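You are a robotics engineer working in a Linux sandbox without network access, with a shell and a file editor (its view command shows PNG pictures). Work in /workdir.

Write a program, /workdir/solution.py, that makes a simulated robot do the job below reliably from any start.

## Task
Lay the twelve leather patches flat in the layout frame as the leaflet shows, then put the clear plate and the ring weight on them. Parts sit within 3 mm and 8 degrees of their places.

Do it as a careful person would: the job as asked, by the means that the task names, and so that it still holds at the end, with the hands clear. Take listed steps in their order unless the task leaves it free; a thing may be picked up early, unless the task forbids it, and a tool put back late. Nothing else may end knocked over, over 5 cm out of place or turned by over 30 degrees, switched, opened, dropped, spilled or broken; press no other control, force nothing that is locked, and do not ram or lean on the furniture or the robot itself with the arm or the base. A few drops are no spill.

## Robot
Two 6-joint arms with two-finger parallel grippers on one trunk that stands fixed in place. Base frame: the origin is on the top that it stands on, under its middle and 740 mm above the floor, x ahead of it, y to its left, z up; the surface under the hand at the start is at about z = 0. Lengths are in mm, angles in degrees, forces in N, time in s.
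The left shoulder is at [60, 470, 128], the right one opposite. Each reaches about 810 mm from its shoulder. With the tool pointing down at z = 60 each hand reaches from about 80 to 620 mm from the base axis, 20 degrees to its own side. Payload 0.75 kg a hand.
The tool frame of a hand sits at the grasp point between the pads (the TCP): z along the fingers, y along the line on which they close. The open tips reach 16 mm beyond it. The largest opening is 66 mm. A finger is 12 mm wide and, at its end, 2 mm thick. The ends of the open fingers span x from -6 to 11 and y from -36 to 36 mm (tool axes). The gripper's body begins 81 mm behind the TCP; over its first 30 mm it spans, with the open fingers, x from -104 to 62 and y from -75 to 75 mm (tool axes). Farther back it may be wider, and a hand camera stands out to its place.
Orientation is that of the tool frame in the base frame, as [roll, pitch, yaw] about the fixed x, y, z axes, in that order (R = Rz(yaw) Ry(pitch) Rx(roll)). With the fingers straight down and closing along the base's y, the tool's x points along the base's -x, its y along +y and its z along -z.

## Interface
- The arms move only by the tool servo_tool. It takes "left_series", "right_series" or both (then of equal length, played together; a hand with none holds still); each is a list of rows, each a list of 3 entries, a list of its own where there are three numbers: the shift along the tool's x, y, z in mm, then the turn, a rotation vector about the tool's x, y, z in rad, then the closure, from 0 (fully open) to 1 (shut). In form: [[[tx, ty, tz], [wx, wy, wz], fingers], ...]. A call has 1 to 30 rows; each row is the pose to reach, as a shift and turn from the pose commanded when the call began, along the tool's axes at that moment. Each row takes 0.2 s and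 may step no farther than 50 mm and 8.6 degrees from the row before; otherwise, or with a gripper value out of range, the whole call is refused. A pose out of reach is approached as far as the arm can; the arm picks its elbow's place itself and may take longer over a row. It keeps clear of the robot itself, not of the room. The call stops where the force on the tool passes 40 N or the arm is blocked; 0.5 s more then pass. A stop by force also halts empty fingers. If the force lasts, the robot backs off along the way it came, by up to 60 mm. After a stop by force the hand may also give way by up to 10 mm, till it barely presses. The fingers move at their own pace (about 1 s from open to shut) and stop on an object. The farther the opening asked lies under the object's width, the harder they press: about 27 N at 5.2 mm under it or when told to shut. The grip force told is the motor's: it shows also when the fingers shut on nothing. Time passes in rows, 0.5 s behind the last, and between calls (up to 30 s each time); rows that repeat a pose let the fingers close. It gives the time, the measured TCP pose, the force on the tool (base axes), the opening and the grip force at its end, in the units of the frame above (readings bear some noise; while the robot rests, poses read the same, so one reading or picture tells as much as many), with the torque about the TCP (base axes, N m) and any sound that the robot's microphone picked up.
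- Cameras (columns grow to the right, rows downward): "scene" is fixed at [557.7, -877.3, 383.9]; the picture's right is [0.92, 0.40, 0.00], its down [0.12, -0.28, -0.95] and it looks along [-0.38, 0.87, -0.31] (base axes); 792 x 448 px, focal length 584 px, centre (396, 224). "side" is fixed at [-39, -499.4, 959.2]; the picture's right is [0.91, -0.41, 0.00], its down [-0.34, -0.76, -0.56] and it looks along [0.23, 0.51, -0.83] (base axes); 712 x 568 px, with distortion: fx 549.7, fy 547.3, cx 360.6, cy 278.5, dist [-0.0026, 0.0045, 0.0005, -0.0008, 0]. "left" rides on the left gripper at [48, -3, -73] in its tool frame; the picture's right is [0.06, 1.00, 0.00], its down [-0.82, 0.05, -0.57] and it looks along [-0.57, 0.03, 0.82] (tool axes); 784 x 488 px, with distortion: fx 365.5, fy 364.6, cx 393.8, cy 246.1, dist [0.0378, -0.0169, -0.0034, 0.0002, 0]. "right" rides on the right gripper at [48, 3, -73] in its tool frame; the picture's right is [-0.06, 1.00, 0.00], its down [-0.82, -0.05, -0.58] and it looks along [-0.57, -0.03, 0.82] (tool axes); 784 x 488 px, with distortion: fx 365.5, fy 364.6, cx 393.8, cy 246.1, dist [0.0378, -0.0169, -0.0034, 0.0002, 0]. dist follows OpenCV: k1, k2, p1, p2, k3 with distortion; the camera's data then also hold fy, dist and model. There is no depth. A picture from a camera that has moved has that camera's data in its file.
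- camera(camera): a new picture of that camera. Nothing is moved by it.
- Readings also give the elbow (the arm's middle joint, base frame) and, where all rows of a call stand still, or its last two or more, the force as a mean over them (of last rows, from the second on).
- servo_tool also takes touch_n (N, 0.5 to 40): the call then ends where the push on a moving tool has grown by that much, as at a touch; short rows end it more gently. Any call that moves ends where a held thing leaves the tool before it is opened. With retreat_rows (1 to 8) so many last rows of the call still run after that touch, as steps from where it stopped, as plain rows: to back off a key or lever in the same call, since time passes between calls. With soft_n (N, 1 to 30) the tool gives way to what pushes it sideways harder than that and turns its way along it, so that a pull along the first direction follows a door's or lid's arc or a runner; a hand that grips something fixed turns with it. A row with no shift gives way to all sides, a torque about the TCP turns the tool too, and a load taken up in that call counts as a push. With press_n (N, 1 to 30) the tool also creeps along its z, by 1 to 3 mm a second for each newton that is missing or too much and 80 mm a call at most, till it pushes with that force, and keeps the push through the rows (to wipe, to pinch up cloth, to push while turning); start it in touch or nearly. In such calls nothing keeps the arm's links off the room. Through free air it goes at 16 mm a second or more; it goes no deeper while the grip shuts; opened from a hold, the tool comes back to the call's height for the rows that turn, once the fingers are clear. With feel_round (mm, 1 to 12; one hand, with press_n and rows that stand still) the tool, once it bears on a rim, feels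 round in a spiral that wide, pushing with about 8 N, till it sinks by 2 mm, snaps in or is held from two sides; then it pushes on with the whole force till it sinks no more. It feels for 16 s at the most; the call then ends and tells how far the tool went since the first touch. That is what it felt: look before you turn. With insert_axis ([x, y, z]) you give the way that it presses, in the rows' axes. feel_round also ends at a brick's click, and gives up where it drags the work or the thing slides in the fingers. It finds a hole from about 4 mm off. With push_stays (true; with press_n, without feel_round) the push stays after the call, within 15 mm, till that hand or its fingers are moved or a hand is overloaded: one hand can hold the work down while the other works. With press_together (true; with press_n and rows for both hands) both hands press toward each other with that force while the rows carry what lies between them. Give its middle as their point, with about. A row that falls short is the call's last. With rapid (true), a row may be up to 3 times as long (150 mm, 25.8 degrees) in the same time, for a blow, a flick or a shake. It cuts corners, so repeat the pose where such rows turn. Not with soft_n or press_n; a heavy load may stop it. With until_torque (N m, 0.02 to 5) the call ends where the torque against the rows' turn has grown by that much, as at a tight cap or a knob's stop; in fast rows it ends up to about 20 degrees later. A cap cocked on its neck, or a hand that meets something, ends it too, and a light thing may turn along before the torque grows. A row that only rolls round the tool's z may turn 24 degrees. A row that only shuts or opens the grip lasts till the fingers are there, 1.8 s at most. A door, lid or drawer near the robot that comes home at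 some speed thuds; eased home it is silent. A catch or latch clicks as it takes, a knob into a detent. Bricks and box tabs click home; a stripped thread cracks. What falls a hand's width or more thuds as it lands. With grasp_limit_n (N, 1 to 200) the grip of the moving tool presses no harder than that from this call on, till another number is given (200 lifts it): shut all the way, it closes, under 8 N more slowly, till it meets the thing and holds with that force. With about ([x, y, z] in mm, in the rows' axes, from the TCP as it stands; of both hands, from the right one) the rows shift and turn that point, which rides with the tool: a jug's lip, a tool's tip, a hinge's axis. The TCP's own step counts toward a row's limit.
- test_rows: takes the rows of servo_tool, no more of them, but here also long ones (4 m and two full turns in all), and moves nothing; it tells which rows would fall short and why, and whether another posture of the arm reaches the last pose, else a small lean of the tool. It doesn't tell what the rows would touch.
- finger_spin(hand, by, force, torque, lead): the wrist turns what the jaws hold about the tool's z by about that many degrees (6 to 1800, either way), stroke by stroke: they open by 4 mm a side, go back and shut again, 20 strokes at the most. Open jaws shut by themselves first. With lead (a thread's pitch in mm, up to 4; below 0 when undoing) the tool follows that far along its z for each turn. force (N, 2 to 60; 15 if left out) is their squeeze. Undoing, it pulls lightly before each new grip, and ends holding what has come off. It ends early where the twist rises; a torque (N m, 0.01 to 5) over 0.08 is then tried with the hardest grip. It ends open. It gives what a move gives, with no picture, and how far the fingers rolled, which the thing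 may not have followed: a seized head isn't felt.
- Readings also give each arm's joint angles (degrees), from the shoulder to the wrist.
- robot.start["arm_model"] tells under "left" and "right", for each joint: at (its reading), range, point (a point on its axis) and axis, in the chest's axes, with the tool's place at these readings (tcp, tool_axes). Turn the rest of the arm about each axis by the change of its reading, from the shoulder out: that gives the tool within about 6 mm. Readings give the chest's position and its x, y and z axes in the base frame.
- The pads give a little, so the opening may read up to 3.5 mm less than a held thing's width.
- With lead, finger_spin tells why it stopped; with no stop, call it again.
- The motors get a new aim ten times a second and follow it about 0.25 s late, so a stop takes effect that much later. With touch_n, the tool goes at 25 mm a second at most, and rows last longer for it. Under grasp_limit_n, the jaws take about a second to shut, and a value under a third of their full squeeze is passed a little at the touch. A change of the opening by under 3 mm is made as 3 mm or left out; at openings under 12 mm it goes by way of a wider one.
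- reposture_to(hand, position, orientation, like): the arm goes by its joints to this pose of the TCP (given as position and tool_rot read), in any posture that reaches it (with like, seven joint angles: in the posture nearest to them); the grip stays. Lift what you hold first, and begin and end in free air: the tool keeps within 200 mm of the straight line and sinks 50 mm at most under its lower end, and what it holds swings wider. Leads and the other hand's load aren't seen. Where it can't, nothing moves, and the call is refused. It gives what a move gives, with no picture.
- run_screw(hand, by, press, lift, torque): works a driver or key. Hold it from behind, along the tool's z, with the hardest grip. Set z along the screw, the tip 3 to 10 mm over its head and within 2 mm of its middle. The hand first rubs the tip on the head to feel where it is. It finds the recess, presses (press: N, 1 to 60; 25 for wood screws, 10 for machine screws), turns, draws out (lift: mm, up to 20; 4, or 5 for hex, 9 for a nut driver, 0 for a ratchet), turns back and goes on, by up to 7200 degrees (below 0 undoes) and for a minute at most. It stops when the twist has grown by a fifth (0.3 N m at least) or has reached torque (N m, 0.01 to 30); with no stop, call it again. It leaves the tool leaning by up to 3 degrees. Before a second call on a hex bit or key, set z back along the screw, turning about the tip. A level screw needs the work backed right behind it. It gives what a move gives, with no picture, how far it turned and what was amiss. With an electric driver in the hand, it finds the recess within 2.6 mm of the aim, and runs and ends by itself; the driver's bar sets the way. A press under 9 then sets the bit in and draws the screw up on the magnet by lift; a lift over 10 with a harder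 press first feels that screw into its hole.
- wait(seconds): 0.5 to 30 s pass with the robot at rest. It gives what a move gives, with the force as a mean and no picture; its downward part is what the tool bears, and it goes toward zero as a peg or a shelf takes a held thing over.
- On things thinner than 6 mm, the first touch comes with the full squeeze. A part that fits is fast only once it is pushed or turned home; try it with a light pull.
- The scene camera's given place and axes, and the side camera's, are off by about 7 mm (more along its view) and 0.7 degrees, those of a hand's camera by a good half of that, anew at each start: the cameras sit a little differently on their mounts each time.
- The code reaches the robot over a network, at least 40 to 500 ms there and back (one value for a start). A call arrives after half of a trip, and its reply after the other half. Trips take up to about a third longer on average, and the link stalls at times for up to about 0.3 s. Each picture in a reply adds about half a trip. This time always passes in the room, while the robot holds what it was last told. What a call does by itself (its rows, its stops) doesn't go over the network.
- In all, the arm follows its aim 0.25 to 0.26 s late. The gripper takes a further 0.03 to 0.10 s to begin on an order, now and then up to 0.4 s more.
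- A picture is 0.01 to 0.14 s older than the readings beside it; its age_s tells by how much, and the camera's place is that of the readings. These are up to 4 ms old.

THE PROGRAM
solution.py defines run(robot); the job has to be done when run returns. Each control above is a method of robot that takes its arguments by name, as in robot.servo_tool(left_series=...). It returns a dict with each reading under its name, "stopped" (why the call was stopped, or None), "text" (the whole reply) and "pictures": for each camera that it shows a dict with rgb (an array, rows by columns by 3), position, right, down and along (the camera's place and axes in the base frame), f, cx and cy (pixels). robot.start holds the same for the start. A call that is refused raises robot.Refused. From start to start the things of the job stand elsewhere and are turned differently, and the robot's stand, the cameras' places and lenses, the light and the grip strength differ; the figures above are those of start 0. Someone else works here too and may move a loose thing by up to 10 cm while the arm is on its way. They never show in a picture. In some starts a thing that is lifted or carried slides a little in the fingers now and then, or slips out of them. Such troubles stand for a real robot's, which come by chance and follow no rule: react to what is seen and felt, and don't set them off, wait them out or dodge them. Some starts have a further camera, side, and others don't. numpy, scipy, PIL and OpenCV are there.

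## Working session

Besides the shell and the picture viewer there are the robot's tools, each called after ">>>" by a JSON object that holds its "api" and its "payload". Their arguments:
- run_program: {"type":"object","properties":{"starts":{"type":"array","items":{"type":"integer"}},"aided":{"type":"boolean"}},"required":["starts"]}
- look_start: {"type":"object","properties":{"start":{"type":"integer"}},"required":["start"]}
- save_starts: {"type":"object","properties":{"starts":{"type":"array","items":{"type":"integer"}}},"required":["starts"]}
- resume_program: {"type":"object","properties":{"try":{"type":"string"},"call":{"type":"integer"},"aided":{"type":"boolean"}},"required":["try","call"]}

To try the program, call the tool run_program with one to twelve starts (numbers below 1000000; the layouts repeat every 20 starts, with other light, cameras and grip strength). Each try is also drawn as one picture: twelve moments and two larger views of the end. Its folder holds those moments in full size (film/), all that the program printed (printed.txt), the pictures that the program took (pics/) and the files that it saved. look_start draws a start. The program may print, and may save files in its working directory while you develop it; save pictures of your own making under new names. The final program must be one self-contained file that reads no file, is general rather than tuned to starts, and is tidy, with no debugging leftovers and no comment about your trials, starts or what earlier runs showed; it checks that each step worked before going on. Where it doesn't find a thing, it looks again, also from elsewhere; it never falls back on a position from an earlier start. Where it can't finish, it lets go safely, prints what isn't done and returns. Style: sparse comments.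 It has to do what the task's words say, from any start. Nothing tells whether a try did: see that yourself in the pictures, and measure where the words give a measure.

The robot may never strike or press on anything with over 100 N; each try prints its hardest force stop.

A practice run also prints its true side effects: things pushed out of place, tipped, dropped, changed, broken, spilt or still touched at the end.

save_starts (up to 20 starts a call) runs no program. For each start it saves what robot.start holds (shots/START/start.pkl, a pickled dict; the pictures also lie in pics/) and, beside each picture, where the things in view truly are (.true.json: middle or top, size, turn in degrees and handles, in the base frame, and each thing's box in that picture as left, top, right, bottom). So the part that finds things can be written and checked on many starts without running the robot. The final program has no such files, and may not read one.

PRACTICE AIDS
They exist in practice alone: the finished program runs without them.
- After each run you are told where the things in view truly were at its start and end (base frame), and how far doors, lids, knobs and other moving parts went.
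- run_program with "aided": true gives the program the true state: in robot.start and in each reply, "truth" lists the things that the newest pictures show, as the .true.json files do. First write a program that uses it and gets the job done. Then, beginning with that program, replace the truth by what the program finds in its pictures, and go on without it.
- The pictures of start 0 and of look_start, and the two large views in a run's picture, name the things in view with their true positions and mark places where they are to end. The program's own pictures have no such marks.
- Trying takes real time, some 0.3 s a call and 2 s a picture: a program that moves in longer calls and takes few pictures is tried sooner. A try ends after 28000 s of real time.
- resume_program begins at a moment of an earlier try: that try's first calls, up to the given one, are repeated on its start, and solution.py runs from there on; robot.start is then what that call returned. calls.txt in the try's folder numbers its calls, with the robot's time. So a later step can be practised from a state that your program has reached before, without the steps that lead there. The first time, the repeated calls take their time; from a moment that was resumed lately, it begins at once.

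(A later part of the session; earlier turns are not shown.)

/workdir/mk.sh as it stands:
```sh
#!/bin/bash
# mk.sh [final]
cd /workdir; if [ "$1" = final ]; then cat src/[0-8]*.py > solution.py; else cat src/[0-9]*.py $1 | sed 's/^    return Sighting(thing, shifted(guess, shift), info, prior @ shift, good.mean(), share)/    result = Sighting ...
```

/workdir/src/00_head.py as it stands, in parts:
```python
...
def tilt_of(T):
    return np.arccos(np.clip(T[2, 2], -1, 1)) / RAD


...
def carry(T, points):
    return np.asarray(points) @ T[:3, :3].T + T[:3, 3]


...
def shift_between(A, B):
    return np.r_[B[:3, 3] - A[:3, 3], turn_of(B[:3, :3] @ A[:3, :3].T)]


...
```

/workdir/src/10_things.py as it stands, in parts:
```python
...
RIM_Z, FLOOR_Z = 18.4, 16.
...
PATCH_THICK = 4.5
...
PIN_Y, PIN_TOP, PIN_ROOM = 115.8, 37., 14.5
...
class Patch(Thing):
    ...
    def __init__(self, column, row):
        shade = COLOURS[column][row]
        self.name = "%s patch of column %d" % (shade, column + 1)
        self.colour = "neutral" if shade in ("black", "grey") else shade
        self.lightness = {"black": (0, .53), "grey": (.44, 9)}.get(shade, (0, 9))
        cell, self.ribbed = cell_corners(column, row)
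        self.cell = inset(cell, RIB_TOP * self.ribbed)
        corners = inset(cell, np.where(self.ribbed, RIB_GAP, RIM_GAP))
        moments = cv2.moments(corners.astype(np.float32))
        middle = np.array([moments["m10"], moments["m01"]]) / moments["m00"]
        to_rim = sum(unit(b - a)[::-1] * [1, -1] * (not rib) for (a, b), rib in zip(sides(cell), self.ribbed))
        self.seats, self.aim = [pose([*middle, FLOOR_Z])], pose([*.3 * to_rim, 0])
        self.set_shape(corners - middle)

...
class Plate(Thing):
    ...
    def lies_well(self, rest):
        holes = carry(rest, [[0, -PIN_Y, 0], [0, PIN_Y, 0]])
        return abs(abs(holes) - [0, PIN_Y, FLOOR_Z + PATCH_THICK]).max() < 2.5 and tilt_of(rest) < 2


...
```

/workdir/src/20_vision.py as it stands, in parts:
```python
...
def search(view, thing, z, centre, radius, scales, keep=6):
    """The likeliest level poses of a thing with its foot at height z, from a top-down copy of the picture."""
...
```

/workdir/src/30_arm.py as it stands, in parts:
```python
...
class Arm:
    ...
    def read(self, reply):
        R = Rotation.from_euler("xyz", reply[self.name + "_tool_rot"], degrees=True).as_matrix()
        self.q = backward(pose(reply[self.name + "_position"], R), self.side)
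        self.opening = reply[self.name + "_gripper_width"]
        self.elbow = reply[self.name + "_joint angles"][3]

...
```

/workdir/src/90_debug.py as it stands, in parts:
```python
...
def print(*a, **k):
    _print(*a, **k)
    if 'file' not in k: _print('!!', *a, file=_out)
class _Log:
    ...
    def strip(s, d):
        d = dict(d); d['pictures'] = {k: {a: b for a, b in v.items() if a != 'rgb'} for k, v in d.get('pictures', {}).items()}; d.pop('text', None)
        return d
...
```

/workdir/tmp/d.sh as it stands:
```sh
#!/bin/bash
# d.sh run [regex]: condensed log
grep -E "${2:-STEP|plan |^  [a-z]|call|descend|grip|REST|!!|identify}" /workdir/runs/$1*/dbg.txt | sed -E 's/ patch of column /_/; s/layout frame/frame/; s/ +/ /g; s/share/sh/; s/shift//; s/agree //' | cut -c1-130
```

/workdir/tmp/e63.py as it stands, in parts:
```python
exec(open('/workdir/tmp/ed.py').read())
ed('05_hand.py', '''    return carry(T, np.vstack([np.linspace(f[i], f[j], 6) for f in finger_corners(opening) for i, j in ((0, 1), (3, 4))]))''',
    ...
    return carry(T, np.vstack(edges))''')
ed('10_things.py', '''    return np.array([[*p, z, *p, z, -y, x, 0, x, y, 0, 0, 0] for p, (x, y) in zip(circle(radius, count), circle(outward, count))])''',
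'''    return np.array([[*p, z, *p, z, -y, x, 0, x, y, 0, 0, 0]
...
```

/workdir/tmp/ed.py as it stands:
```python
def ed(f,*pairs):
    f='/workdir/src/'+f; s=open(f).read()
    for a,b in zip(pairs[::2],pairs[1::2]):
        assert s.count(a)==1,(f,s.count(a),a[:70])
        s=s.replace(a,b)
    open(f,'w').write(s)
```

>>> {"api": "run_program", "payload": {"starts": [161,162,163,164,165,166,167,168,169,170]}}

```text
start 161: the program ran to its end; ended at 620 s after 471 calls; force stops 0; side effects: none; picture: runs/066_start161/film.png
truly, at the start (base frame, mm): layout frame middle [336.0, 46.0, 19.0], turned -88.0 degrees; leather patch middle [257.0, -241.0, 19.0], turned -81.0 degrees; leather patch middle [255.0, 263.0, 19.0], turned -101.0 degrees; leather patch middle [328.0, -240.0, 19.0], turned -84.0 degrees; leather patch middle [332.0, 353.0, 19.0], turned -95.0 degrees; leather patch middle [326.0, -153.0, 19.0], turned -75.0 degrees; leather patch middle [251.0, 438.0, 19.0], turned -98.0 degrees; leather patch middle [334.0, -324.0, 19.0], turned -85.0 degrees; leather patch middle [333.0, 268.0, 19.0], turned -78.0 degrees; leather patch middle [326.0, 439.0, 19.0], turned -103.0 degrees; leather patch middle [255.0, -155.0, 19.0], turned -82.0 degrees; leather patch middle [255.0, -326.0, 19.0], turned -93.0 degrees; leather patch middle [251.0, 353.0, 19.0], turned -79.0 degrees; pressing plate middle [454.0, 355.0, 51.0], turned -89.0 degrees; ring weight middle [122.0, -6.0, 16.0], turned 85.0 degrees; patch board middle [372.0, -239.0, 9.0], turned -89.0 degrees
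truly, at the end (base frame, mm): layout frame middle [241.0, 71.0, 19.0], turned -88.0 degrees; leather patch middle [194.0, 144.0, 18.0], turned -88.0 degrees; leather patch middle [236.0, 148.0, 18.0], turned -88.0 degrees; leather patch middle [281.0, 153.0, 18.0], turned -87.0 degrees; leather patch middle [199.0, 95.0, 18.0], turned -86.0 degrees; leather patch middle [244.0, 97.0, 18.0], turned -87.0 degrees; leather patch middle [287.0, 99.0, 18.0], turned -87.0 degrees; leather patch middle [196.0, 42.0, 18.0], turned -89.0 degrees; leather patch middle [237.0, 44.0, 18.0], turned -88.0 degrees; leather patch middle [281.0, 45.0, 18.0], turned -88.0 degrees; leather patch middle [202.0, -12.0, 18.0], turned -87.0 degrees; leather patch middle [246.0, -8.0, 18.0], turned -87.0 degrees; leather patch middle [289.0, -4.0, 18.0], turned -87.0 degrees; pressing plate middle [241.0, 70.0, 51.0], turned -88.0 degrees; ring weight middle [241.0, 70.0, 42.0], turned 152.0 degrees; patch board middle [372.0, 354.0, 11.0], turned -89.0 degrees
done
cpu 58 s {'STAGED': 0, 'again': 3, ' nudge': 0, ' flip': 0}

start 162: the program ran to its end; ended at 546 s after 479 calls; force stops 0; side effects: none; picture: runs/066_start162/film.png
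truly, at the start (base frame, mm): layout frame middle [287.0, 13.0, 19.0], turned -99.0 degrees; leather patch middle [249.0, -285.0, 19.0], turned -85.0 degrees; leather patch middle [240.0, 233.0, 19.0], turned -106.0 degrees; leather patch middle [320.0, -290.0, 19.0], turned -88.0 degrees; leather patch middle [324.0, 315.0, 19.0], turned -100.0 degrees; leather patch middle [324.0, -202.0, 19.0], turned -79.0 degrees; leather patch middle [250.0, 407.0, 19.0], turned -103.0 degrees; leather patch middle [320.0, -374.0, 19.0], turned -89.0 degrees; leather patch middle [318.0, 231.0, 19.0], turned -83.0 degrees; leather patch middle [326.0, 402.0, 19.0], turned -108.0 degrees; leather patch middle [252.0, -200.0, 19.0], turned -86.0 degrees; leather patch middle [241.0, -371.0, 19.0], turned -97.0 degrees; leather patch middle [244.0, 323.0, 19.0], turned -84.0 degrees; pressing plate middle [446.0, 308.0, 51.0], turned -94.0 degrees; ring weight middle [451.0, -86.0, 16.0], turned -177.0 degrees; patch board middle [364.0, 313.0, 11.0], turned -94.0 degrees
truly, at the end (base frame, mm): layout frame middle [287.0, 13.0, 19.0], turned -99.0 degrees; leather patch middle [255.0, 94.0, 18.0], turned -99.0 degrees; leather patch middle [298.0, 90.0, 18.0], turned -99.0 degrees; leather patch middle [342.0, 86.0, 18.0], turned -100.0 degrees; leather patch middle [252.0, 45.0, 18.0], turned -98.0 degrees; leather patch middle [296.0, 39.0, 18.0], turned -98.0 degrees; leather patch middle [338.0, 33.0, 18.0], turned -98.0 degrees; leather patch middle [238.0, -6.0, 18.0], turned -100.0 degrees; leather patch middle [278.0, -12.0, 18.0], turned -99.0 degrees; leather patch middle [321.0, -19.0, 18.0], turned -99.0 degrees; leather patch middle [233.0, -59.0, 18.0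], turned -97.0 degrees; leather patch middle [277.0, -64.0, 18.0], turned -98.0 degrees; leather patch middle [320.0, -71.0, 18.0], turned -99.0 degrees; pressing plate middle [287.0, 13.0, 51.0], turned -99.0 degrees; ring weight middle [287.0, 12.0, 42.0], turned -157.0 degrees; patch board middle [364.0, 313.0, 11.0], turned -94.0 degrees
done
cpu 55 s {'STAGED': 0, 'again': 0, ' nudge': 0, ' flip': 0}

start 163: the program ran to its end; ended at 546 s after 460 calls; force stops 0; side effects: none; picture: runs/066_start163/film.png
truly, at the start (base frame, mm): layout frame middle [338.0, 63.0, 19.0], turned -102.0 degrees; leather patch middle [242.0, -235.0, 19.0], turned -86.0 degrees; leather patch middle [250.0, 281.0, 19.0], turned -102.0 degrees; leather patch middle [312.0, -242.0, 19.0], turned -89.0 degrees; leather patch middle [329.0, 369.0, 19.0], turned -96.0 degrees; leather patch middle [319.0, -154.0, 19.0], turned -80.0 degrees; leather patch middle [249.0, 455.0, 19.0], turned -99.0 degrees; leather patch middle [310.0, -326.0, 19.0], turned -90.0 degrees; leather patch middle [328.0, 284.0, 19.0], turned -79.0 degrees; leather patch middle [325.0, 455.0, 19.0], turned -104.0 degrees; leather patch middle [248.0, -150.0, 19.0], turned -87.0 degrees; leather patch middle [232.0, -321.0, 19.0], turned -98.0 degrees; leather patch middle [248.0, 371.0, 19.0], turned -80.0 degrees; pressing plate middle [451.0, 369.0, 51.0], turned -90.0 degrees; ring weight middle [483.0, -185.0, 25.0], turned 143.0 degrees; patch board middle [356.0, -245.0, 9.0], turned -94.0 degrees
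truly, at the end (base frame, mm): layout frame middle [338.0, 63.0, 19.0], turned -102.0 degrees; leather patch middle [311.0, 146.0, 18.0], turned -102.0 degrees; leather patch middle [352.0, 140.0, 18.0], turned -103.0 degrees; leather patch middle [396.0, 132.0, 18.0], turned -102.0 degrees; leather patch middle [304.0, 96.0, 18.0], turned -102.0 degrees; leather patch middle [347.0, 87.0, 18.0], turned -102.0 degrees; leather patch middle [389.0, 79.0, 18.0], turned -101.0 degrees; leather patch middle [286.0, 46.0, 18.0], turned -103.0 degrees; leather patch middle [327.0, 38.0, 18.0], turned -102.0 degrees; leather patch middle [369.0, 28.0, 18.0], turned -103.0 degrees; leather patch middle [280.0, -7.0, 18.0], turned -101.0 degrees; leather patch middle [322.0, -14.0, 18.0], turned -102.0 degrees; leather patch middle [365.0, -22.0, 18.0], turned -103.0 degrees; pressing plate middle [338.0, 62.0, 51.0], turned -102.0 degrees; ring weight middle [338.0, 62.0, 42.0], turned 177.0 degrees; patch board middle [369.0, 369.0, 11.0], turned -90.0 degrees
done
cpu 55 s {'STAGED': 0, 'again': 0, ' nudge': 0, ' flip': 0}

start 164: the program ran to its end; ended at 840 s after 591 calls; force stops 0; side effects: none; picture: runs/066_start164/film.png
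truly, at the start (base frame, mm): layout frame middle [285.0, 71.0, 19.0], turned -91.0 degrees; leather patch middle [236.0, -257.0, 19.0], turned -83.0 degrees; leather patch middle [247.0, 263.0, 19.0], turned -102.0 degrees; leather patch middle [307.0, -259.0, 19.0], turned -86.0 degrees; leather patch middle [325.0, 351.0, 19.0], turned -96.0 degrees; leather patch middle [308.0, -171.0, 19.0], turned -77.0 degrees; leather patch middle [245.0, 437.0, 19.0], turned -99.0 degrees; leather patch middle [310.0, -343.0, 19.0], turned -87.0 degrees; leather patch middle [324.0, 267.0, 19.0], turned -79.0 degrees; leather patch middle [321.0, 438.0, 19.0], turned -104.0 degrees; leather patch middle [236.0, -172.0, 19.0], turned -84.0 degrees; leather patch middle [231.0, -343.0, 19.0], turned -95.0 degrees; leather patch middle [244.0, 353.0, 19.0], turned -80.0 degrees; pressing plate middle [447.0, 352.0, 51.0], turned -90.0 degrees; ring weight middle [478.0, -227.0, 25.0], turned -35.0 degrees; patch board middle [365.0, 352.0, 11.0], turned -90.0 degrees
truly, at the end (base frame, mm): layout frame middle [284.0, 72.0, 19.0], turned -91.0 degrees; leather patch middle [243.0, 149.0, 18.0], turned -91.0 degrees; leather patch middle [284.0, 151.0, 18.0], turned -92.0 degrees; leather patch middle [329.0, 153.0, 18.0], turned -92.0 degrees; leather patch middle [245.0, 99.0, 18.0], turned -91.0 degrees; leather patch middle [290.0, 97.0, 18.0], turned -91.0 degrees; leather patch middle [332.0, 97.0, 18.0], turned -91.0 degrees; leather patch middle [237.0, 45.0, 18.0], turned -92.0 degrees; leather patch middle [278.0, 46.0, 18.0], turned -91.0 degrees; leather patch middle [321.0, 43.0, 18.0], turned -92.0 degrees; leather patch middle [240.0, -8.0, 18.0],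 turned -91.0 degrees; leather patch middle [285.0, -7.0, 18.0], turned -92.0 degrees; leather patch middle [327.0, -7.0, 18.0], turned -93.0 degrees; pressing plate middle [285.0, 71.0, 51.0], turned -92.0 degrees; ring weight middle [286.0, 71.0, 42.0], turned 6.0 degrees; patch board middle [365.0, 352.0, 11.0], turned -90.0 degrees
done
cpu 59 s {'STAGED': 0, 'again': 2, ' nudge': 0, ' flip': 0}

start 165: the program ran to its end; ended at 736 s after 600 calls; force stops 0; side effects: none; picture: runs/066_start165/film.png
truly, at the start (base frame, mm): layout frame middle [285.0, 9.0, 19.0], turned -109.0 degrees; leather patch middle [235.0, -312.0, 19.0], turned -81.0 degrees; leather patch middle [251.0, 239.0, 19.0], turned -102.0 degrees; leather patch middle [306.0, -312.0, 19.0], turned -84.0 degrees; leather patch middle [329.0, 327.0, 19.0], turned -96.0 degrees; leather patch middle [305.0, -224.0, 19.0], turned -75.0 degrees; leather patch middle [248.0, 413.0, 19.0], turned -99.0 degrees; leather patch middle [311.0, -396.0, 19.0], turned -85.0 degrees; leather patch middle [328.0, 243.0, 19.0], turned -79.0 degrees; leather patch middle [324.0, 414.0, 19.0], turned -104.0 degrees; leather patch middle [233.0, -227.0, 19.0], turned -82.0 degrees; leather patch middle [233.0, -398.0, 19.0], turned -93.0 degrees; leather patch middle [248.0, 329.0, 19.0], turned -80.0 degrees; pressing plate middle [451.0, 329.0, 51.0], turned -90.0 degrees; ring weight middle [402.0, -300.0, 25.0], turned 8.0 degrees; patch board middle [350.0, -311.0, 9.0], turned -89.0 degrees
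truly, at the end (base frame, mm): layout frame middle [285.0, 9.0, 19.0], turned -109.0 degrees; leather patch middle [268.0, 95.0, 18.0], turned -109.0 degrees; leather patch middle [309.0, 83.0, 18.0], turned -110.0 degrees; leather patch middle [353.0, 71.0, 18.0], turned -107.0 degrees; leather patch middle [255.0, 46.0, 18.0], turned -108.0 degrees; leather patch middle [297.0, 32.0, 18.0], turned -109.0 degrees; leather patch middle [338.0, 18.0, 18.0], turned -109.0 degrees; leather patch middle [232.0, -1.0, 18.0], turned -109.0 degrees; leather patch middle [270.0, -15.0, 18.0], turned -109.0 degrees; leather patch middle [311.0, -29.0, 18.0], turned -110.0 degrees; leather patch middle [218.0, -53.0, 18.0], turned -108.0 degrees; leather patch middle [261.0, -66.0, 18.0], turned -109.0 degrees; leather patch middle [301.0, -78.0, 18.0], turned -110.0 degrees; pressing plate middle [284.0, 9.0, 51.0], turned -109.0 degrees; ring weight middle [284.0, 10.0, 42.0], turned 35.0 degrees; patch board middle [350.0, -311.0, 9.0], turned -89.0 degrees
done
cpu 56 s {'STAGED': 0, 'again': 1, ' nudge': 0, ' flip': 0}

start 166: the program ran to its end; ended at 581 s after 494 calls; force stops 0; side effects: none; picture: runs/066_start166/film.png
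truly, at the start (base frame, mm): layout frame middle [240.0, 54.0, 19.0], turned -95.0 degrees; leather patch middle [188.0, -255.0, 19.0], turned -77.0 degrees; leather patch middle [201.0, 261.0, 19.0], turned -103.0 degrees; leather patch middle [259.0, -251.0, 19.0], turned -80.0 degrees; leather patch middle [281.0, 348.0, 19.0], turned -97.0 degrees; leather patch middle [252.0, -163.0, 19.0], turned -71.0 degrees; leather patch middle [203.0, 436.0, 19.0], turned -100.0 degrees; leather patch middle [270.0, -334.0, 19.0], turned -81.0 degrees; leather patch middle [278.0, 264.0, 19.0], turned -80.0 degrees; leather patch middle [278.0, 435.0, 19.0], turned -105.0 degrees; leather patch middle [181.0, -170.0, 19.0], turned -78.0 degrees; leather patch middle [192.0, -341.0, 19.0], turned -89.0 degrees; leather patch middle [200.0, 352.0, 19.0], turned -81.0 degrees; pressing plate middle [403.0, 346.0, 51.0], turned -91.0 degrees; ring weight middle [342.0, -158.0, 25.0], turned -21.0 degrees; patch board middle [303.0, -247.0, 9.0], turned -85.0 degrees
truly, at the end (base frame, mm): layout frame middle [240.0, 54.0, 19.0], turned -95.0 degrees; leather patch middle [203.0, 134.0, 18.0], turned -96.0 degrees; leather patch middle [247.0, 132.0, 18.0], turned -95.0 degrees; leather patch middle [290.0, 130.0, 18.0], turned -95.0 degrees; leather patch middle [203.0, 83.0, 18.0], turned -94.0 degrees; leather patch middle [247.0, 79.0, 18.0], turned -95.0 degrees; leather patch middle [290.0, 76.0, 18.0], turned -94.0 degrees; leather patch middle [192.0, 31.0, 18.0], turned -94.0 degrees; leather patch middle [233.0, 27.0, 18.0], turned -95.0 degrees; leather patch middle [275.0, 23.0, 18.0], turned -95.0 degrees; leather patch middle [190.0, -24.0, 18.0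], turned -95.0 degrees; leather patch middle [235.0, -24.0, 18.0], turned -95.0 degrees; leather patch middle [279.0, -27.0, 18.0], turned -94.0 degrees; pressing plate middle [240.0, 53.0, 51.0], turned -95.0 degrees; ring weight middle [241.0, 53.0, 42.0], turned 3.0 degrees; patch board middle [321.0, 348.0, 11.0], turned -91.0 degrees
done
cpu 61 s {'STAGED': 0, 'again': 0, ' nudge': 1, ' flip': 0}

start 167: the program ran to its end; ended at 582 s after 481 calls; force stops 0; side effects: none; picture: runs/066_start167/film.png
truly, at the start (base frame, mm): layout frame middle [330.0, 50.0, 19.0], turned -97.0 degrees; leather patch middle [247.0, -257.0, 19.0], turned -84.0 degrees; leather patch middle [247.0, 263.0, 19.0], turned -102.0 degrees; leather patch middle [318.0, -261.0, 19.0], turned -87.0 degrees; leather patch middle [325.0, 351.0, 19.0], turned -96.0 degrees; leather patch middle [321.0, -173.0, 19.0], turned -78.0 degrees; leather patch middle [245.0, 438.0, 19.0], turned -99.0 degrees; leather patch middle [319.0, -345.0, 19.0], turned -88.0 degrees; leather patch middle [324.0, 267.0, 19.0], turned -79.0 degrees; leather patch middle [320.0, 438.0, 19.0], turned -104.0 degrees; leather patch middle [250.0, -172.0, 19.0], turned -85.0 degrees; leather patch middle [240.0, -343.0, 19.0], turned -96.0 degrees; leather patch middle [244.0, 353.0, 19.0], turned -80.0 degrees; pressing plate middle [447.0, 352.0, 51.0], turned -90.0 degrees; ring weight middle [438.0, -344.0, 25.0], turned 125.0 degrees; patch board middle [362.0, -262.0, 9.0], turned -92.0 degrees
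truly, at the end (base frame, mm): layout frame middle [330.0, 50.0, 19.0], turned -97.0 degrees; leather patch middle [296.0, 131.0, 18.0], turned -98.0 degrees; leather patch middle [338.0, 128.0, 18.0], turned -98.0 degrees; leather patch middle [383.0, 126.0, 18.0], turned -99.0 degrees; leather patch middle [294.0, 81.0, 18.0], turned -97.0 degrees; leather patch middle [337.0, 75.0, 18.0], turned -97.0 degrees; leather patch middle [379.0, 71.0, 18.0], turned -97.0 degrees; leather patch middle [281.0, 29.0, 18.0], turned -98.0 degrees; leather patch middle [321.0, 24.0, 18.0], turned -97.0 degrees; leather patch middle [365.0, 18.0, 18.0], turned -97.0 degrees; leather patch middle [277.0, -26.0, 18.0], turned -97.0 degrees; leather patch middle [322.0, -28.0, 18.0], turned -96.0 degrees; leather patch middle [365.0, -32.0, 18.0], turned -97.0 degrees; pressing plate middle [330.0, 49.0, 51.0], turned -97.0 degrees; ring weight middle [330.0, 50.0, 42.0], turned 177.0 degrees; patch board middle [365.0, 352.0, 11.0], turned -90.0 degrees
done
cpu 56 s {'STAGED': 0, 'again': 0, ' nudge': 0, ' flip': 0}

start 168: the program ran to its end; ended at 741 s after 445 calls; force stops 0; side effects: none; picture: runs/066_start168/film.png
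truly, at the start (base frame, mm): layout frame middle [291.0, 62.0, 19.0], turned -95.0 degrees; leather patch middle [233.0, -232.0, 19.0], turned -87.0 degrees; leather patch middle [247.0, 263.0, 19.0], turned -102.0 degrees; leather patch middle [303.0, -239.0, 19.0], turned -90.0 degrees; leather patch middle [325.0, 351.0, 19.0], turned -96.0 degrees; leather patch middle [311.0, -152.0, 19.0], turned -81.0 degrees; leather patch middle [245.0, 438.0, 19.0], turned -99.0 degrees; leather patch middle [300.0, -324.0, 19.0], turned -91.0 degrees; leather patch middle [324.0, 267.0, 19.0], turned -79.0 degrees; leather patch middle [320.0, 438.0, 19.0], turned -104.0 degrees; leather patch middle [240.0, -147.0, 19.0], turned -88.0 degrees; leather patch middle [222.0, -317.0, 19.0], turned -99.0 degrees; leather patch middle [244.0, 353.0, 19.0], turned -80.0 degrees; pressing plate middle [447.0, 352.0, 51.0], turned -90.0 degrees; ring weight middle [374.0, -364.0, 25.0], turned -139.0 degrees; patch board middle [365.0, 352.0, 11.0], turned -90.0 degrees
truly, at the end (base frame, mm): layout frame middle [291.0, 62.0, 19.0], turned -95.0 degrees; leather patch middle [254.0, 141.0, 18.0], turned -96.0 degrees; leather patch middle [297.0, 140.0, 18.0], turned -95.0 degrees; leather patch middle [341.0, 138.0, 18.0], turned -96.0 degrees; leather patch middle [253.0, 91.0, 18.0], turned -95.0 degrees; leather patch middle [298.0, 87.0, 18.0], turned -95.0 degrees; leather patch middle [339.0, 84.0, 18.0], turned -94.0 degrees; leather patch middle [243.0, 39.0, 18.0], turned -96.0 degrees; leather patch middle [283.0, 36.0, 18.0], turned -95.0 degrees; leather patch middle [327.0, 31.0, 18.0], turned -96.0 degrees; leather patch middle [242.0, -14.0, 18.0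], turned -94.0 degrees; leather patch middle [286.0, -16.0, 18.0], turned -96.0 degrees; leather patch middle [328.0, -19.0, 18.0], turned -94.0 degrees; pressing plate middle [291.0, 63.0, 51.0], turned -95.0 degrees; ring weight middle [291.0, 64.0, 42.0], turned 112.0 degrees; patch board middle [365.0, 352.0, 11.0], turned -90.0 degrees
done
cpu 53 s {'STAGED': 0, 'again': 0, ' nudge': 0, ' flip': 0}

start 169: the program ran to its end; ended at 565 s after 441 calls; force stops 0; side effects: none; picture: runs/066_start169/film.png
truly, at the start (base frame, mm): layout frame middle [336.0, 72.0, 19.0], turned -90.0 degrees; leather patch middle [234.0, -233.0, 19.0], turned -83.0 degrees; leather patch middle [247.0, 263.0, 19.0], turned -102.0 degrees; leather patch middle [304.0, -236.0, 19.0], turned -86.0 degrees; leather patch middle [325.0, 351.0, 19.0], turned -96.0 degrees; leather patch middle [307.0, -148.0, 19.0], turned -77.0 degrees; leather patch middle [245.0, 438.0, 19.0], turned -99.0 degrees; leather patch middle [307.0, -320.0, 19.0], turned -87.0 degrees; leather patch middle [324.0, 267.0, 19.0], turned -79.0 degrees; leather patch middle [320.0, 438.0, 19.0], turned -104.0 degrees; leather patch middle [235.0, -148.0, 19.0], turned -84.0 degrees; leather patch middle [228.0, -319.0, 19.0], turned -95.0 degrees; leather patch middle [244.0, 353.0, 19.0], turned -80.0 degrees; pressing plate middle [447.0, 352.0, 51.0], turned -90.0 degrees; ring weight middle [446.0, -184.0, 25.0], turned 6.0 degrees; patch board middle [365.0, 352.0, 11.0], turned -90.0 degrees
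truly, at the end (base frame, mm): layout frame middle [336.0, 72.0, 19.0], turned -90.0 degrees; leather patch middle [291.0, 149.0, 18.0], turned -91.0 degrees; leather patch middle [335.0, 150.0, 18.0], turned -92.0 degrees; leather patch middle [379.0, 152.0, 18.0], turned -90.0 degrees; leather patch middle [296.0, 98.0, 18.0], turned -90.0 degrees; leather patch middle [341.0, 97.0, 18.0], turned -90.0 degrees; leather patch middle [383.0, 98.0, 18.0], turned -90.0 degrees; leather patch middle [290.0, 45.0, 18.0], turned -90.0 degrees; leather patch middle [330.0, 45.0, 18.0], turned -90.0 degrees; leather patch middle [373.0, 44.0, 18.0], turned -90.0 degrees; leather patch middle [294.0, -9.0, 18.0], turned -89.0 degrees; leather patch middle [337.0, -6.0, 18.0], turned -91.0 degrees; leather patch middle [381.0, -6.0, 18.0], turned -91.0 degrees; pressing plate middle [337.0, 72.0, 51.0], turned -90.0 degrees; ring weight middle [338.0, 73.0, 42.0], turned 36.0 degrees; patch board middle [365.0, 352.0, 11.0], turned -90.0 degrees
done
cpu 54 s {'STAGED': 0, 'again': 0, ' nudge': 0, ' flip': 0}

start 170: the program ran to its end; ended at 631 s after 546 calls; force stops 0; side effects: none; picture: runs/066_start170/film.png
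truly, at the start (base frame, mm): layout frame middle [339.0, 32.0, 19.0], turned -91.0 degrees; leather patch middle [245.0, -255.0, 19.0], turned -83.0 degrees; leather patch middle [252.0, 273.0, 19.0], turned -101.0 degrees; leather patch middle [316.0, -258.0, 19.0], turned -86.0 degrees; leather patch middle [329.0, 363.0, 19.0], turned -95.0 degrees; leather patch middle [318.0, -170.0, 19.0], turned -77.0 degrees; leather patch middle [247.0, 448.0, 19.0], turned -98.0 degrees; leather patch middle [319.0, -342.0, 19.0], turned -87.0 degrees; leather patch middle [329.0, 279.0, 19.0], turned -78.0 degrees; leather patch middle [323.0, 449.0, 19.0], turned -103.0 degrees; leather patch middle [247.0, -170.0, 19.0], turned -84.0 degrees; leather patch middle [240.0, -341.0, 19.0], turned -95.0 degrees; leather patch middle [248.0, 364.0, 19.0], turned -79.0 degrees; pressing plate middle [451.0, 365.0, 51.0], turned -89.0 degrees; ring weight middle [499.0, -233.0, 25.0], turned -5.0 degrees; patch board middle [361.0, -258.0, 9.0], turned -91.0 degrees
truly, at the end (base frame, mm): layout frame middle [339.0, 32.0, 19.0], turned -91.0 degrees; leather patch middle [295.0, 108.0, 18.0], turned -92.0 degrees; leather patch middle [339.0, 111.0, 18.0], turned -92.0 degrees; leather patch middle [384.0, 113.0, 18.0], turned -91.0 degrees; leather patch middle [298.0, 59.0, 18.0], turned -90.0 degrees; leather patch middle [343.0, 58.0, 18.0], turned -90.0 degrees; leather patch middle [388.0, 57.0, 18.0], turned -91.0 degrees; leather patch middle [291.0, 6.0, 18.0], turned -92.0 degrees; leather patch middle [333.0, 6.0, 18.0], turned -90.0 degrees; leather patch middle [376.0, 5.0, 18.0], turned -91.0 degrees; leather patch middle [295.0, -48.0, 18.0], turned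 -88.0 degrees; leather patch middle [340.0, -46.0, 18.0], turned -90.0 degrees; leather patch middle [383.0, -46.0, 18.0], turned -90.0 degrees; pressing plate middle [339.0, 32.0, 51.0], turned -91.0 degrees; ring weight middle [339.0, 31.0, 42.0], turned 24.0 degrees; patch board middle [369.0, 364.0, 11.0], turned -89.0 degrees
done
cpu 55 s {'STAGED': 0, 'again': 0, ' nudge': 1, ' flip': 0}
```

```bash
cd /workdir; for s in 161 164 165; do echo "== $s"; tmp/d.sh 066_start$s "again|left the tool|sound"; done; grep -l "sound\|left the tool" runs/066_*/dbg.txt
```

```text
== 161
!! again (call 9): the frame is not where it was
!! again (call 413): the ring weight lies elsewhere than it seemed
!! again (call 431): the left hand met something on its way down
== 164
!! again (call 504): the left hand met something on its way down
!! again (call 519): the left hand met something on its way down
== 165
!! again (call 451): the red_4 is not where it was
```

```bash
cd /workdir && f(){ sed -n "/$2/,/$3/p" runs/066_start$1/dbg.txt | sed -E 's/layout frame/frame/; s/ patch of column /_/; s/ +/ /g; s/share/sh/; s/shift//; s/agree //; s/seen-est.*//' | grep -v '\[pic' | cut -c1-110; }; echo 161; f 161 "call 413" "call 431" | tail -12; echo 164; grep -n "STEP" runs/066_start164/dbg.txt | tail -9 | cut -c1-50 | tr '\n' ';'; echo; grep -B9 "again (call 504" runs/066_start164/dbg.txt | sed -E 's/ +/ /g; s/seen-est.*//' | grep -v '\[pic' | cut -c1-110;  grep -B7 "again (call 519" runs/066_start164/dbg.txt | sed -E 's/ +/ /g; s/seen-est.*//' | grep -v '\[pic' | cut -c1-110; echo 165; grep -B8 -A6 "again (call 451" runs/066_start165/dbg.txt | sed -E 's/ patch of column /_/; s/ +/ /g; s/seen-est.*//' | grep -v '\[pic' | cut -c1-110
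```

```text
161
 -> ring weight [122.35 -2.51 -1.09 0.32 -0.09 -0.48] 
 descend 1 [ 0.9 0.89 -0.66 -0.1 -0.23 -0.14]
 settle True 0 [ 0.5 0.29 0.63 -0.03 0.04 -0.04]
 sight ring weight: 0.97 sh 1.00  [-0.2 -0.03 0.03 -0.02 -0.07 0.43]
 -> ring weight [122.32 -2.5 -1.08 0.3 -0.15 -0.05] 
 descend 1 [-1.02 0.19 0.5 0.03 -0.04 -0.38]
 descend 1 [-0.2 0.5 0.41 -0.03 0.03 -0.16]
 descend 1 [ 0.8 1.23 -0.29 -0.13 0.2 0.05]
 descend 1 [-1.52 0.4 -0.14 0.09 0.2 -0.22]
 descend 1 [ 0.59 0.81 -2.41 0.02 -0.08 -0.3 ]
 settle True 0 [ 0.85 0.83 -2. 0.07 -0.16 -0.2 ]
!! again (call 431): the left hand met something on its way down
164
761:STEP clear plate call 506 t 725.1;779:STEP clear plate call 520 t 740.0;801:STEP clear plate call 535 t 756.7;810:STEP clear plate call 536 t 756.7;823:STEP clear plate call 545 t 770.0;849:STEP clear plate call 559 t 784.7;858:STEP ring weight call 560 t 784.7;871:STEP ring weight call 570 t 804.2;892:STEP ring weight call 587 t 827.5;
 sight layout frame: agree 0.96 share 0.20 shift [ 0.09 -0.65 1.18 -0.14 -0.07 -0.1 ]
 -> layout frame [282.37 71.26 0.13 -0.06 -0.09 -1.09] 
 settle True 2 [-0.39 0.05 0.21 -0.07 -0.17 0. ]
 look clear plate: agree 1.00 share 0.23 shift [-0.15 -0.06 0.03 -0.03 0.11 0.31]
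 sight layout frame: agree 0.95 share 0.19 shift [-0.26 0.24 -0.62 0.07 0.04 -0.04]
 -> layout frame [282.34 71.25 0.13 -0.06 -0.08 -1.09] 
 lined up [ 0.47 -0.49 22.16 -0.07 0.23 0.29]
 thread left 
!! again (call 504): the left hand met something on its way down
 settle True 4 [ 0.18 -0.5 0.24 0.27 -0.15 -0.11]
 look clear plate: agree 0.97 share 0.24 shift [-0.26 -0.03 0.07 -0.01 0.2 -0.05]
 sight layout frame: agree 0.95 share 0.18 shift [-0.08 0.33 -0.4 0.07 0.03 -0.02]
 -> layout frame [282.34 71.23 0.13 -0.06 -0.09 -1.09] 
 lined up [-0.4 0.08 21.58 -0.36 0.3 0.07]
 thread left 
!! again (call 519): the left hand met something on its way down
165
 plan right cost 4 width 51.5 play 14 tilt 0 yaw 4 at [130.19 46.65 0. 0. 0. -19.05]
 sight red_4: agree 0.01 share 1.00 shift [ 1.47 -0.85 0. -0. -0. -0.42]
 sight red_4: agree 0.01 share 1.00 shift [-2.02 1.14 -0. 0. 0. 0.98]
 sight red_4: agree 0.01 share 1.00 shift [-3.48 -1.01 -0.47 -0.2 -0.07 1.19]
 sight red_4: agree 0.01 share 1.00 shift [-1.97 1.06 -0. 0. 0. 1.26]
 sight red_4: agree 0.01 share 1.00 shift [-3.22 -1.23 -0.01 -0. 0. 1.09]
 sight red_4: agree 0.02 share 1.00 shift [-3.98 -1.12 -0.54 -0.03 -0.19 -0.26]
!! again (call 451): the red_4 is not where it was
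 grip 66.0 -> 65.2
 grip 66.0 -> 64.8
STEP red_4 call 453 t 553.9
 find red_4
 detect red_4: agree 1.00 share 0.98 shift [113. 116. 2. -1. 1. -19.]
```

```bash
cd /workdir && sed -n '/STEP clear plate/,/STEP ring/p' runs/066_start164/dbg.txt | grep -E "plan|STEP|REST|again|thread|sight clear|look clear|descend|grip|check|lined" | sed -E 's/ +/ /g; s/share/sh/; s/shift//; s/agree //; s/clear plate/P/' | cut -c1-100 | awk '!/descend/ || NR>22' | head -60; grep -h "plan .*width 18" runs/066_*/dbg.txt | cut -c1-60
```

```text
STEP P call 459 t 664.4
 plan left cost 0 width 18.0 play 24 tilt 0 yaw 0 at [443.19 354.76 19.28 0.28 0.41 0.04]
 sight P: 0.92 sh 0.48  [-0.03 -2.34 0.9 -0.33 -0.1 0.36]
 sight P: 0.89 sh 0.43  [-0.16 0.41 -0.34 0.05 0.07 -0.11]
 grip 0 -> 17.2
STEP P call 467 t 678.4
 look P: 0.99 sh 0.26  [-0.09 -0.4 -0.59 0.17 0.46 0.14]
 look P: 1.00 sh 0.26  [-0.29 -0.02 0.13 0. 0.2 -0.35]
 look P: 1.00 sh 0.26  [ 0.36 0.1 -0.24 0.08 -0.16 -0.22]
 lined up [ 0.38 0.08 20.3 0.12 0.16 -0.29]
 thread left 
 look P: 0.99 sh 0.26  [ 0.02 -0.07 0.05 -0.1 -0.04 0.2 ]
 grip 37.2 -> 37.2
STEP P call 484 t 698.9
 check P 
 check P: 0.70 sh 0.48  [-1.09 -0.27 0.04 0.19 0.14 1.15]
 check P: 0.75 sh 0.48  [-1.35 -0.28 0.16 0.23 0.37 0.82]
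 check P: 0.73 sh 0.48  [-1.36 -0.28 0.17 0.23 0.38 0.82]
 REST P False [-1.12 -0.27 0.04 0.19 0.14 1.15] 
STEP P call 485 t 698.9
 plan left cost 0 width 18.0 play 24 tilt 0 yaw 0 at [281.36 71. 20.67 0.14 0.07 0.07]
 sight P: 0.87 sh 0.48  [ 0.16 -0.05 -0.73 -0.2 0.17 -1.12]
 sight P: 0.91 sh 0.42  [ 0.08 0.23 -0.21 0.04 0.05 0. ]
 descend 1 [ 1.01 -0.39 2.44 -0.32 -0.23 -0.1 ]
 grip 0 -> 17.2
STEP P call 494 t 712.2
 look P: 1.00 sh 0.23  [-0.13 -0.51 1.91 -0.09 -0.29 -0.23]
 look P: 0.99 sh 0.23  [-0.24 -0.09 0.35 -0.08 -0.02 -0.21]
 look P: 1.00 sh 0.23  [-0.15 -0.06 0.03 -0.03 0.11 0.31]
 lined up [ 0.47 -0.49 22.16 -0.07 0.23 0.29]
 thread left 
!! again (call 504): the left hand met something on its way down
 grip 66.0 -> 65.5
STEP P call 506 t 725.1
 look P: 0.83 sh 0.25  [ 0.1 0.09 -0.11 0.15 0.66 0.58]
 look P: 1.00 sh 0.24  [-0.48 0.07 0.06 0.06 0.41 -0.38]
 look P: 0.97 sh 0.24  [-0.26 -0.03 0.07 -0.01 0.2 -0.05]
 lined up [-0.4 0.08 21.58 -0.36 0.3 0.07]
 thread left 
!! again (call 519): the left hand met something on its way down
STEP P call 520 t 740.0
 look P: 1.00 sh 0.24  [-0.21 0.1 0.08 0.19 0.45 0.27]
 look P: 0.99 sh 0.25  [-0.1 0.01 0.02 0.02 0.08 -0.26]
 look P: 0.95 sh 0.25  [-0.07 0. -0.01 0.01 0.08 -0.09]
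 lined up [-0.12 0.36 21.31 0.07 0.2 0.06]
 thread left 
 descend 1 [-0.7 0.41 -0.84 -0.06 -0.03 -0.07]
 look P: 0.99 sh 0.25  [ 0.13 0.04 -0.05 0.05 -0.08 -0.19]
 descend 1 [-0.54 0.43 -1.56 0.05 0.04 -0.07]
 grip 37.2 -> 37.2
STEP P call 535 t 756.7
 check P 
 check P: 0.79 sh 0.47  [ 0.51 -0.55 -0.1 -0.01 0.12 1.13]
 check P: 0.88 sh 0.48  [ 0.63 -0.61 -0.81 -0.06 0.36 0.01]
 check P: 0.85 sh 0.48  [ 0.62 -0.61 -0.79 -0.06 0.36 -0. ]
 REST P False [ 0.52 -0.53 -0.1 -0.01 0.12 1.13] 
STEP P call 536 t 756.7
 plan left cost 0 width 18.0 play 24 tilt 0 yaw 0 at [282.82 70.7 20.53 -0.07 0.03 0.05]
 sight P: 0.86 sh 0.47  [ 0.66 -0.33 -0.32 -0.18 0.17 -1. ]
 sight P: 0.89 sh 0.42  [-0.18 0.05 -0.02 0.05 -0.05 -0.07]
    plan left cost 0 width 18.0 play 24 tilt 0 yaw 0 at [451
    plan left cost 0 width 18.0 play 24 tilt 0 yaw 180 at [4
    plan left cost 0 width 18.0 play 24 tilt 0 yaw 0 at [439
    plan left cost 0 width 18.0 play 24 tilt 0 yaw 0 at [443
    plan left cost 0 width 18.0 play 24 tilt 0 yaw 0 at [281
    plan left cost 0 width 18.0 play 24 tilt 0 yaw 0 at [282
    plan left cost 0 width 18.0 play 24 tilt 0 yaw 0 at [452
    plan left cost 0 width 18.0 play 24 tilt 0 yaw 180 at [4
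    plan left cost 0 width 18.0 play 24 tilt 0 yaw 0 at [454
    plan left cost 0 width 18.0 play 24 tilt 0 yaw 0 at [438
    plan left cost 0 width 18.0 play 24 tilt 0 yaw 0 at [453
    plan left cost 0 width 18.0 play 24 tilt 0 yaw 0 at [449
```

```bash
cd /workdir && grep -H "REST clear plate" runs/0[3-6]*/dbg.txt | python -c "
import sys,re,numpy as np
ok=[]
for l in sys.stdin:
    v=np.array(re.search(r'\[(.*?)\]',l).group(1).split(),float); v[5]=(v[5]+90)%180-90
    if 'True' in l.split('[')[0]: ok.append(np.r_[np.hypot(*v[:2]),abs(v[2]),np.hypot(*v[3:5]),abs(v[5])])
    else: print(l[5:17],v.round(1),l.split(']',1)[1].strip())
ok=np.array(ok); print(len(ok),np.percentile(ok,[50,90,100],axis=0).round(1))"; grep -H "REST ring" runs/0[3-6]*/dbg.txt | grep False | cut -c6-110
```

```text
066_start164 [-1.1 -0.3  0.   0.2  0.1  1.2] 
066_start164 [ 0.5 -0.5 -0.1 -0.   0.1  1.1] 
46 [[0.8 0.4 0.3 0.2]
 [1.1 0.8 0.6 0.4]
 [1.6 1.2 1.1 0.7]]
```

```bash
cd /workdir && cat > tmp/e64.py <<'EOF'
exec(open('/workdir/tmp/ed.py').read())
ed('10_things.py','''        holes = carry(rest, [[0, -PIN_Y, 0], [0, PIN_Y, 0]])
        return abs(abs(holes) - [0, PIN_Y, FLOOR_Z + PATCH_THICK]).max() < 2.5 and tilt_of(rest) < 2
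''','''        miss = min((shift_between(seat, rest) for seat in self.seats), key=norm)
        return norm(miss[:3]) < 2.7 and tilt_of(rest) < 2 and abs(miss[5]) < 2.5
''')
EOF
python tmp/e64.py && cp -r src tmp/bak/src_067 && ./mk.sh tmp/chaos2.py
```

```text
(no output)
```

>>> {"api": "run_program", "payload": {"starts": [146,148,149,150], "aided": true}}

```text
start 146: the program ran to its end; ended at 1132 s after 811 calls; force stops 1, the hardest at 42 N; side effects: none; picture: runs/067_start146/film.png
truly, at the start (base frame, mm): layout frame middle [240.0, 54.0, 19.0], turned -95.0 degrees; leather patch middle [188.0, -255.0, 19.0], turned -77.0 degrees; leather patch middle [201.0, 261.0, 19.0], turned -103.0 degrees; leather patch middle [259.0, -251.0, 19.0], turned -80.0 degrees; leather patch middle [281.0, 348.0, 19.0], turned -97.0 degrees; leather patch middle [252.0, -163.0, 19.0], turned -71.0 degrees; leather patch middle [203.0, 436.0, 19.0], turned -100.0 degrees; leather patch middle [270.0, -334.0, 19.0], turned -81.0 degrees; leather patch middle [278.0, 264.0, 19.0], turned -80.0 degrees; leather patch middle [278.0, 435.0, 19.0], turned -105.0 degrees; leather patch middle [181.0, -170.0, 19.0], turned -78.0 degrees; leather patch middle [192.0, -341.0, 19.0], turned -89.0 degrees; leather patch middle [200.0, 352.0, 19.0], turned -81.0 degrees; pressing plate middle [403.0, 346.0, 51.0], turned -91.0 degrees; ring weight middle [342.0, -158.0, 25.0], turned -21.0 degrees; patch board middle [321.0, 348.0, 11.0], turned -91.0 degrees
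truly, at the end (base frame, mm): layout frame middle [240.0, 54.0, 19.0], turned -95.0 degrees; leather patch middle [203.0, 133.0, 18.0], turned -95.0 degrees; leather patch middle [246.0, 132.0, 18.0], turned -96.0 degrees; leather patch middle [290.0, 130.0, 18.0], turned -95.0 degrees; leather patch middle [202.0, 84.0, 18.0], turned -95.0 degrees; leather patch middle [247.0, 80.0, 18.0], turned -95.0 degrees; leather patch middle [289.0, 75.0, 18.0], turned -94.0 degrees; leather patch middle [191.0, 31.0, 18.0], turned -96.0 degrees; leather patch middle [233.0, 27.0, 18.0], turned -95.0 degrees; leather patch middle [276.0, 23.0, 18.0], turned -96.0 degrees; leather patch middle [191.0, -24.0, 18.0], turned -95.0 degrees; leather patch middle [236.0, -25.0, 18.0], turned -95.0 degrees; leather patch middle [279.0, -26.0, 18.0], turned -95.0 degrees; pressing plate middle [241.0, 54.0, 51.0], turned -95.0 degrees; ring weight middle [241.0, 55.0, 42.0], turned 2.0 degrees; patch board middle [321.0, 348.0, 11.0], turned -91.0 degrees
done
cpu 93 s {'STAGED': 12, 'again': 14, ' nudge': 1, ' flip': 1}

start 148: the program ran to its end; ended at 786 s after 646 calls; force stops 0; side effects: none; picture: runs/067_start148/film.png
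truly, at the start (base frame, mm): layout frame middle [291.0, 62.0, 19.0], turned -95.0 degrees; leather patch middle [233.0, -232.0, 19.0], turned -87.0 degrees; leather patch middle [247.0, 263.0, 19.0], turned -102.0 degrees; leather patch middle [303.0, -239.0, 19.0], turned -90.0 degrees; leather patch middle [325.0, 351.0, 19.0], turned -96.0 degrees; leather patch middle [311.0, -152.0, 19.0], turned -81.0 degrees; leather patch middle [245.0, 438.0, 19.0], turned -99.0 degrees; leather patch middle [300.0, -324.0, 19.0], turned -91.0 degrees; leather patch middle [324.0, 267.0, 19.0], turned -79.0 degrees; leather patch middle [320.0, 438.0, 19.0], turned -104.0 degrees; leather patch middle [240.0, -147.0, 19.0], turned -88.0 degrees; leather patch middle [222.0, -317.0, 19.0], turned -99.0 degrees; leather patch middle [244.0, 353.0, 19.0], turned -80.0 degrees; pressing plate middle [447.0, 352.0, 51.0], turned -90.0 degrees; ring weight middle [374.0, -364.0, 25.0], turned -139.0 degrees; patch board middle [347.0, -243.0, 9.0], turned -95.0 degrees
truly, at the end (base frame, mm): layout frame middle [291.0, 62.0, 19.0], turned -95.0 degrees; leather patch middle [254.0, 141.0, 18.0], turned -97.0 degrees; leather patch middle [296.0, 140.0, 18.0], turned -95.0 degrees; leather patch middle [341.0, 138.0, 18.0], turned -96.0 degrees; leather patch middle [254.0, 91.0, 18.0], turned -94.0 degrees; leather patch middle [298.0, 87.0, 18.0], turned -95.0 degrees; leather patch middle [340.0, 83.0, 18.0], turned -94.0 degrees; leather patch middle [243.0, 39.0, 18.0], turned -96.0 degrees; leather patch middle [283.0, 36.0, 18.0], turned -96.0 degrees; leather patch middle [326.0, 31.0, 18.0], turned -96.0 degrees; leather patch middle [241.0, -15.0, 18.0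], turned -95.0 degrees; leather patch middle [286.0, -17.0, 18.0], turned -95.0 degrees; leather patch middle [328.0, -19.0, 18.0], turned -94.0 degrees; pressing plate middle [291.0, 61.0, 51.0], turned -95.0 degrees; ring weight middle [291.0, 62.0, 42.0], turned -96.0 degrees; patch board middle [365.0, 354.0, 11.0], turned -90.0 degrees
done
cpu 66 s {'STAGED': 6, 'again': 7, ' nudge': 0, ' flip': 1}

start 149: the program ran to its end; ended at 879 s after 742 calls; force stops 0; side effects: none; picture: runs/067_start149/film.png
truly, at the start (base frame, mm): layout frame middle [336.0, 72.0, 19.0], turned -90.0 degrees; leather patch middle [234.0, -233.0, 19.0], turned -83.0 degrees; leather patch middle [247.0, 263.0, 19.0], turned -102.0 degrees; leather patch middle [304.0, -236.0, 19.0], turned -86.0 degrees; leather patch middle [325.0, 351.0, 19.0], turned -96.0 degrees; leather patch middle [307.0, -148.0, 19.0], turned -77.0 degrees; leather patch middle [245.0, 438.0, 19.0], turned -99.0 degrees; leather patch middle [307.0, -320.0, 19.0], turned -87.0 degrees; leather patch middle [324.0, 267.0, 19.0], turned -79.0 degrees; leather patch middle [320.0, 438.0, 19.0], turned -104.0 degrees; leather patch middle [235.0, -148.0, 19.0], turned -84.0 degrees; leather patch middle [228.0, -319.0, 19.0], turned -95.0 degrees; leather patch middle [244.0, 353.0, 19.0], turned -80.0 degrees; pressing plate middle [447.0, 352.0, 51.0], turned -90.0 degrees; ring weight middle [446.0, -184.0, 25.0], turned 6.0 degrees; patch board middle [365.0, 352.0, 11.0], turned -90.0 degrees
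truly, at the end (base frame, mm): layout frame middle [336.0, 72.0, 19.0], turned -90.0 degrees; leather patch middle [293.0, 148.0, 18.0], turned -90.0 degrees; leather patch middle [334.0, 151.0, 18.0], turned -90.0 degrees; leather patch middle [380.0, 153.0, 18.0], turned -90.0 degrees; leather patch middle [296.0, 98.0, 18.0], turned -90.0 degrees; leather patch middle [340.0, 97.0, 18.0], turned -90.0 degrees; leather patch middle [384.0, 98.0, 18.0], turned -90.0 degrees; leather patch middle [290.0, 45.0, 18.0], turned -90.0 degrees; leather patch middle [331.0, 45.0, 18.0], turned -90.0 degrees; leather patch middle [374.0, 45.0, 18.0], turned -91.0 degrees; leather patch middle [294.0, -7.0, 18.0], turned -90.0 degrees; leather patch middle [337.0, -6.0, 18.0], turned -90.0 degrees; leather patch middle [381.0, -5.0, 18.0], turned -91.0 degrees; pressing plate middle [335.0, 71.0, 51.0], turned -90.0 degrees; ring weight middle [334.0, 72.0, 42.0], turned 20.0 degrees; patch board middle [365.0, 352.0, 11.0], turned -90.0 degrees
done
cpu 86 s {'STAGED': 12, 'again': 13, ' nudge': 1, ' flip': 0}

start 150: the program ran to its end; ended at 940 s after 818 calls; force stops 0; side effects: none; picture: runs/067_start150/film.png
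truly, at the start (base frame, mm): layout frame middle [339.0, 32.0, 19.0], turned -91.0 degrees; leather patch middle [245.0, -255.0, 19.0], turned -83.0 degrees; leather patch middle [252.0, 273.0, 19.0], turned -101.0 degrees; leather patch middle [316.0, -258.0, 19.0], turned -86.0 degrees; leather patch middle [329.0, 363.0, 19.0], turned -95.0 degrees; leather patch middle [318.0, -170.0, 19.0], turned -77.0 degrees; leather patch middle [247.0, 448.0, 19.0], turned -98.0 degrees; leather patch middle [319.0, -342.0, 19.0], turned -87.0 degrees; leather patch middle [329.0, 279.0, 19.0], turned -78.0 degrees; leather patch middle [323.0, 449.0, 19.0], turned -103.0 degrees; leather patch middle [247.0, -170.0, 19.0], turned -84.0 degrees; leather patch middle [240.0, -341.0, 19.0], turned -95.0 degrees; leather patch middle [248.0, 364.0, 19.0], turned -79.0 degrees; pressing plate middle [451.0, 365.0, 51.0], turned -89.0 degrees; ring weight middle [499.0, -233.0, 25.0], turned -5.0 degrees; patch board middle [361.0, -258.0, 9.0], turned -91.0 degrees
truly, at the end (base frame, mm): layout frame middle [339.0, 32.0, 19.0], turned -91.0 degrees; leather patch middle [296.0, 109.0, 18.0], turned -91.0 degrees; leather patch middle [338.0, 112.0, 18.0], turned -90.0 degrees; leather patch middle [383.0, 112.0, 18.0], turned -92.0 degrees; leather patch middle [299.0, 58.0, 18.0], turned -90.0 degrees; leather patch middle [343.0, 58.0, 18.0], turned -92.0 degrees; leather patch middle [386.0, 58.0, 18.0], turned -90.0 degrees; leather patch middle [293.0, 6.0, 18.0], turned -92.0 degrees; leather patch middle [333.0, 5.0, 18.0], turned -92.0 degrees; leather patch middle [377.0, 4.0, 18.0], turned -92.0 degrees; leather patch middle [296.0, -48.0, 18.0], turned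 -91.0 degrees; leather patch middle [340.0, -47.0, 18.0], turned -90.0 degrees; leather patch middle [382.0, -45.0, 18.0], turned -91.0 degrees; pressing plate middle [338.0, 32.0, 51.0], turned -91.0 degrees; ring weight middle [338.0, 33.0, 42.0], turned 9.0 degrees; patch board middle [369.0, 364.0, 11.0], turned -89.0 degrees
done
cpu 80 s {'STAGED': 7, 'again': 12, ' nudge': 0, ' flip': 0}
```

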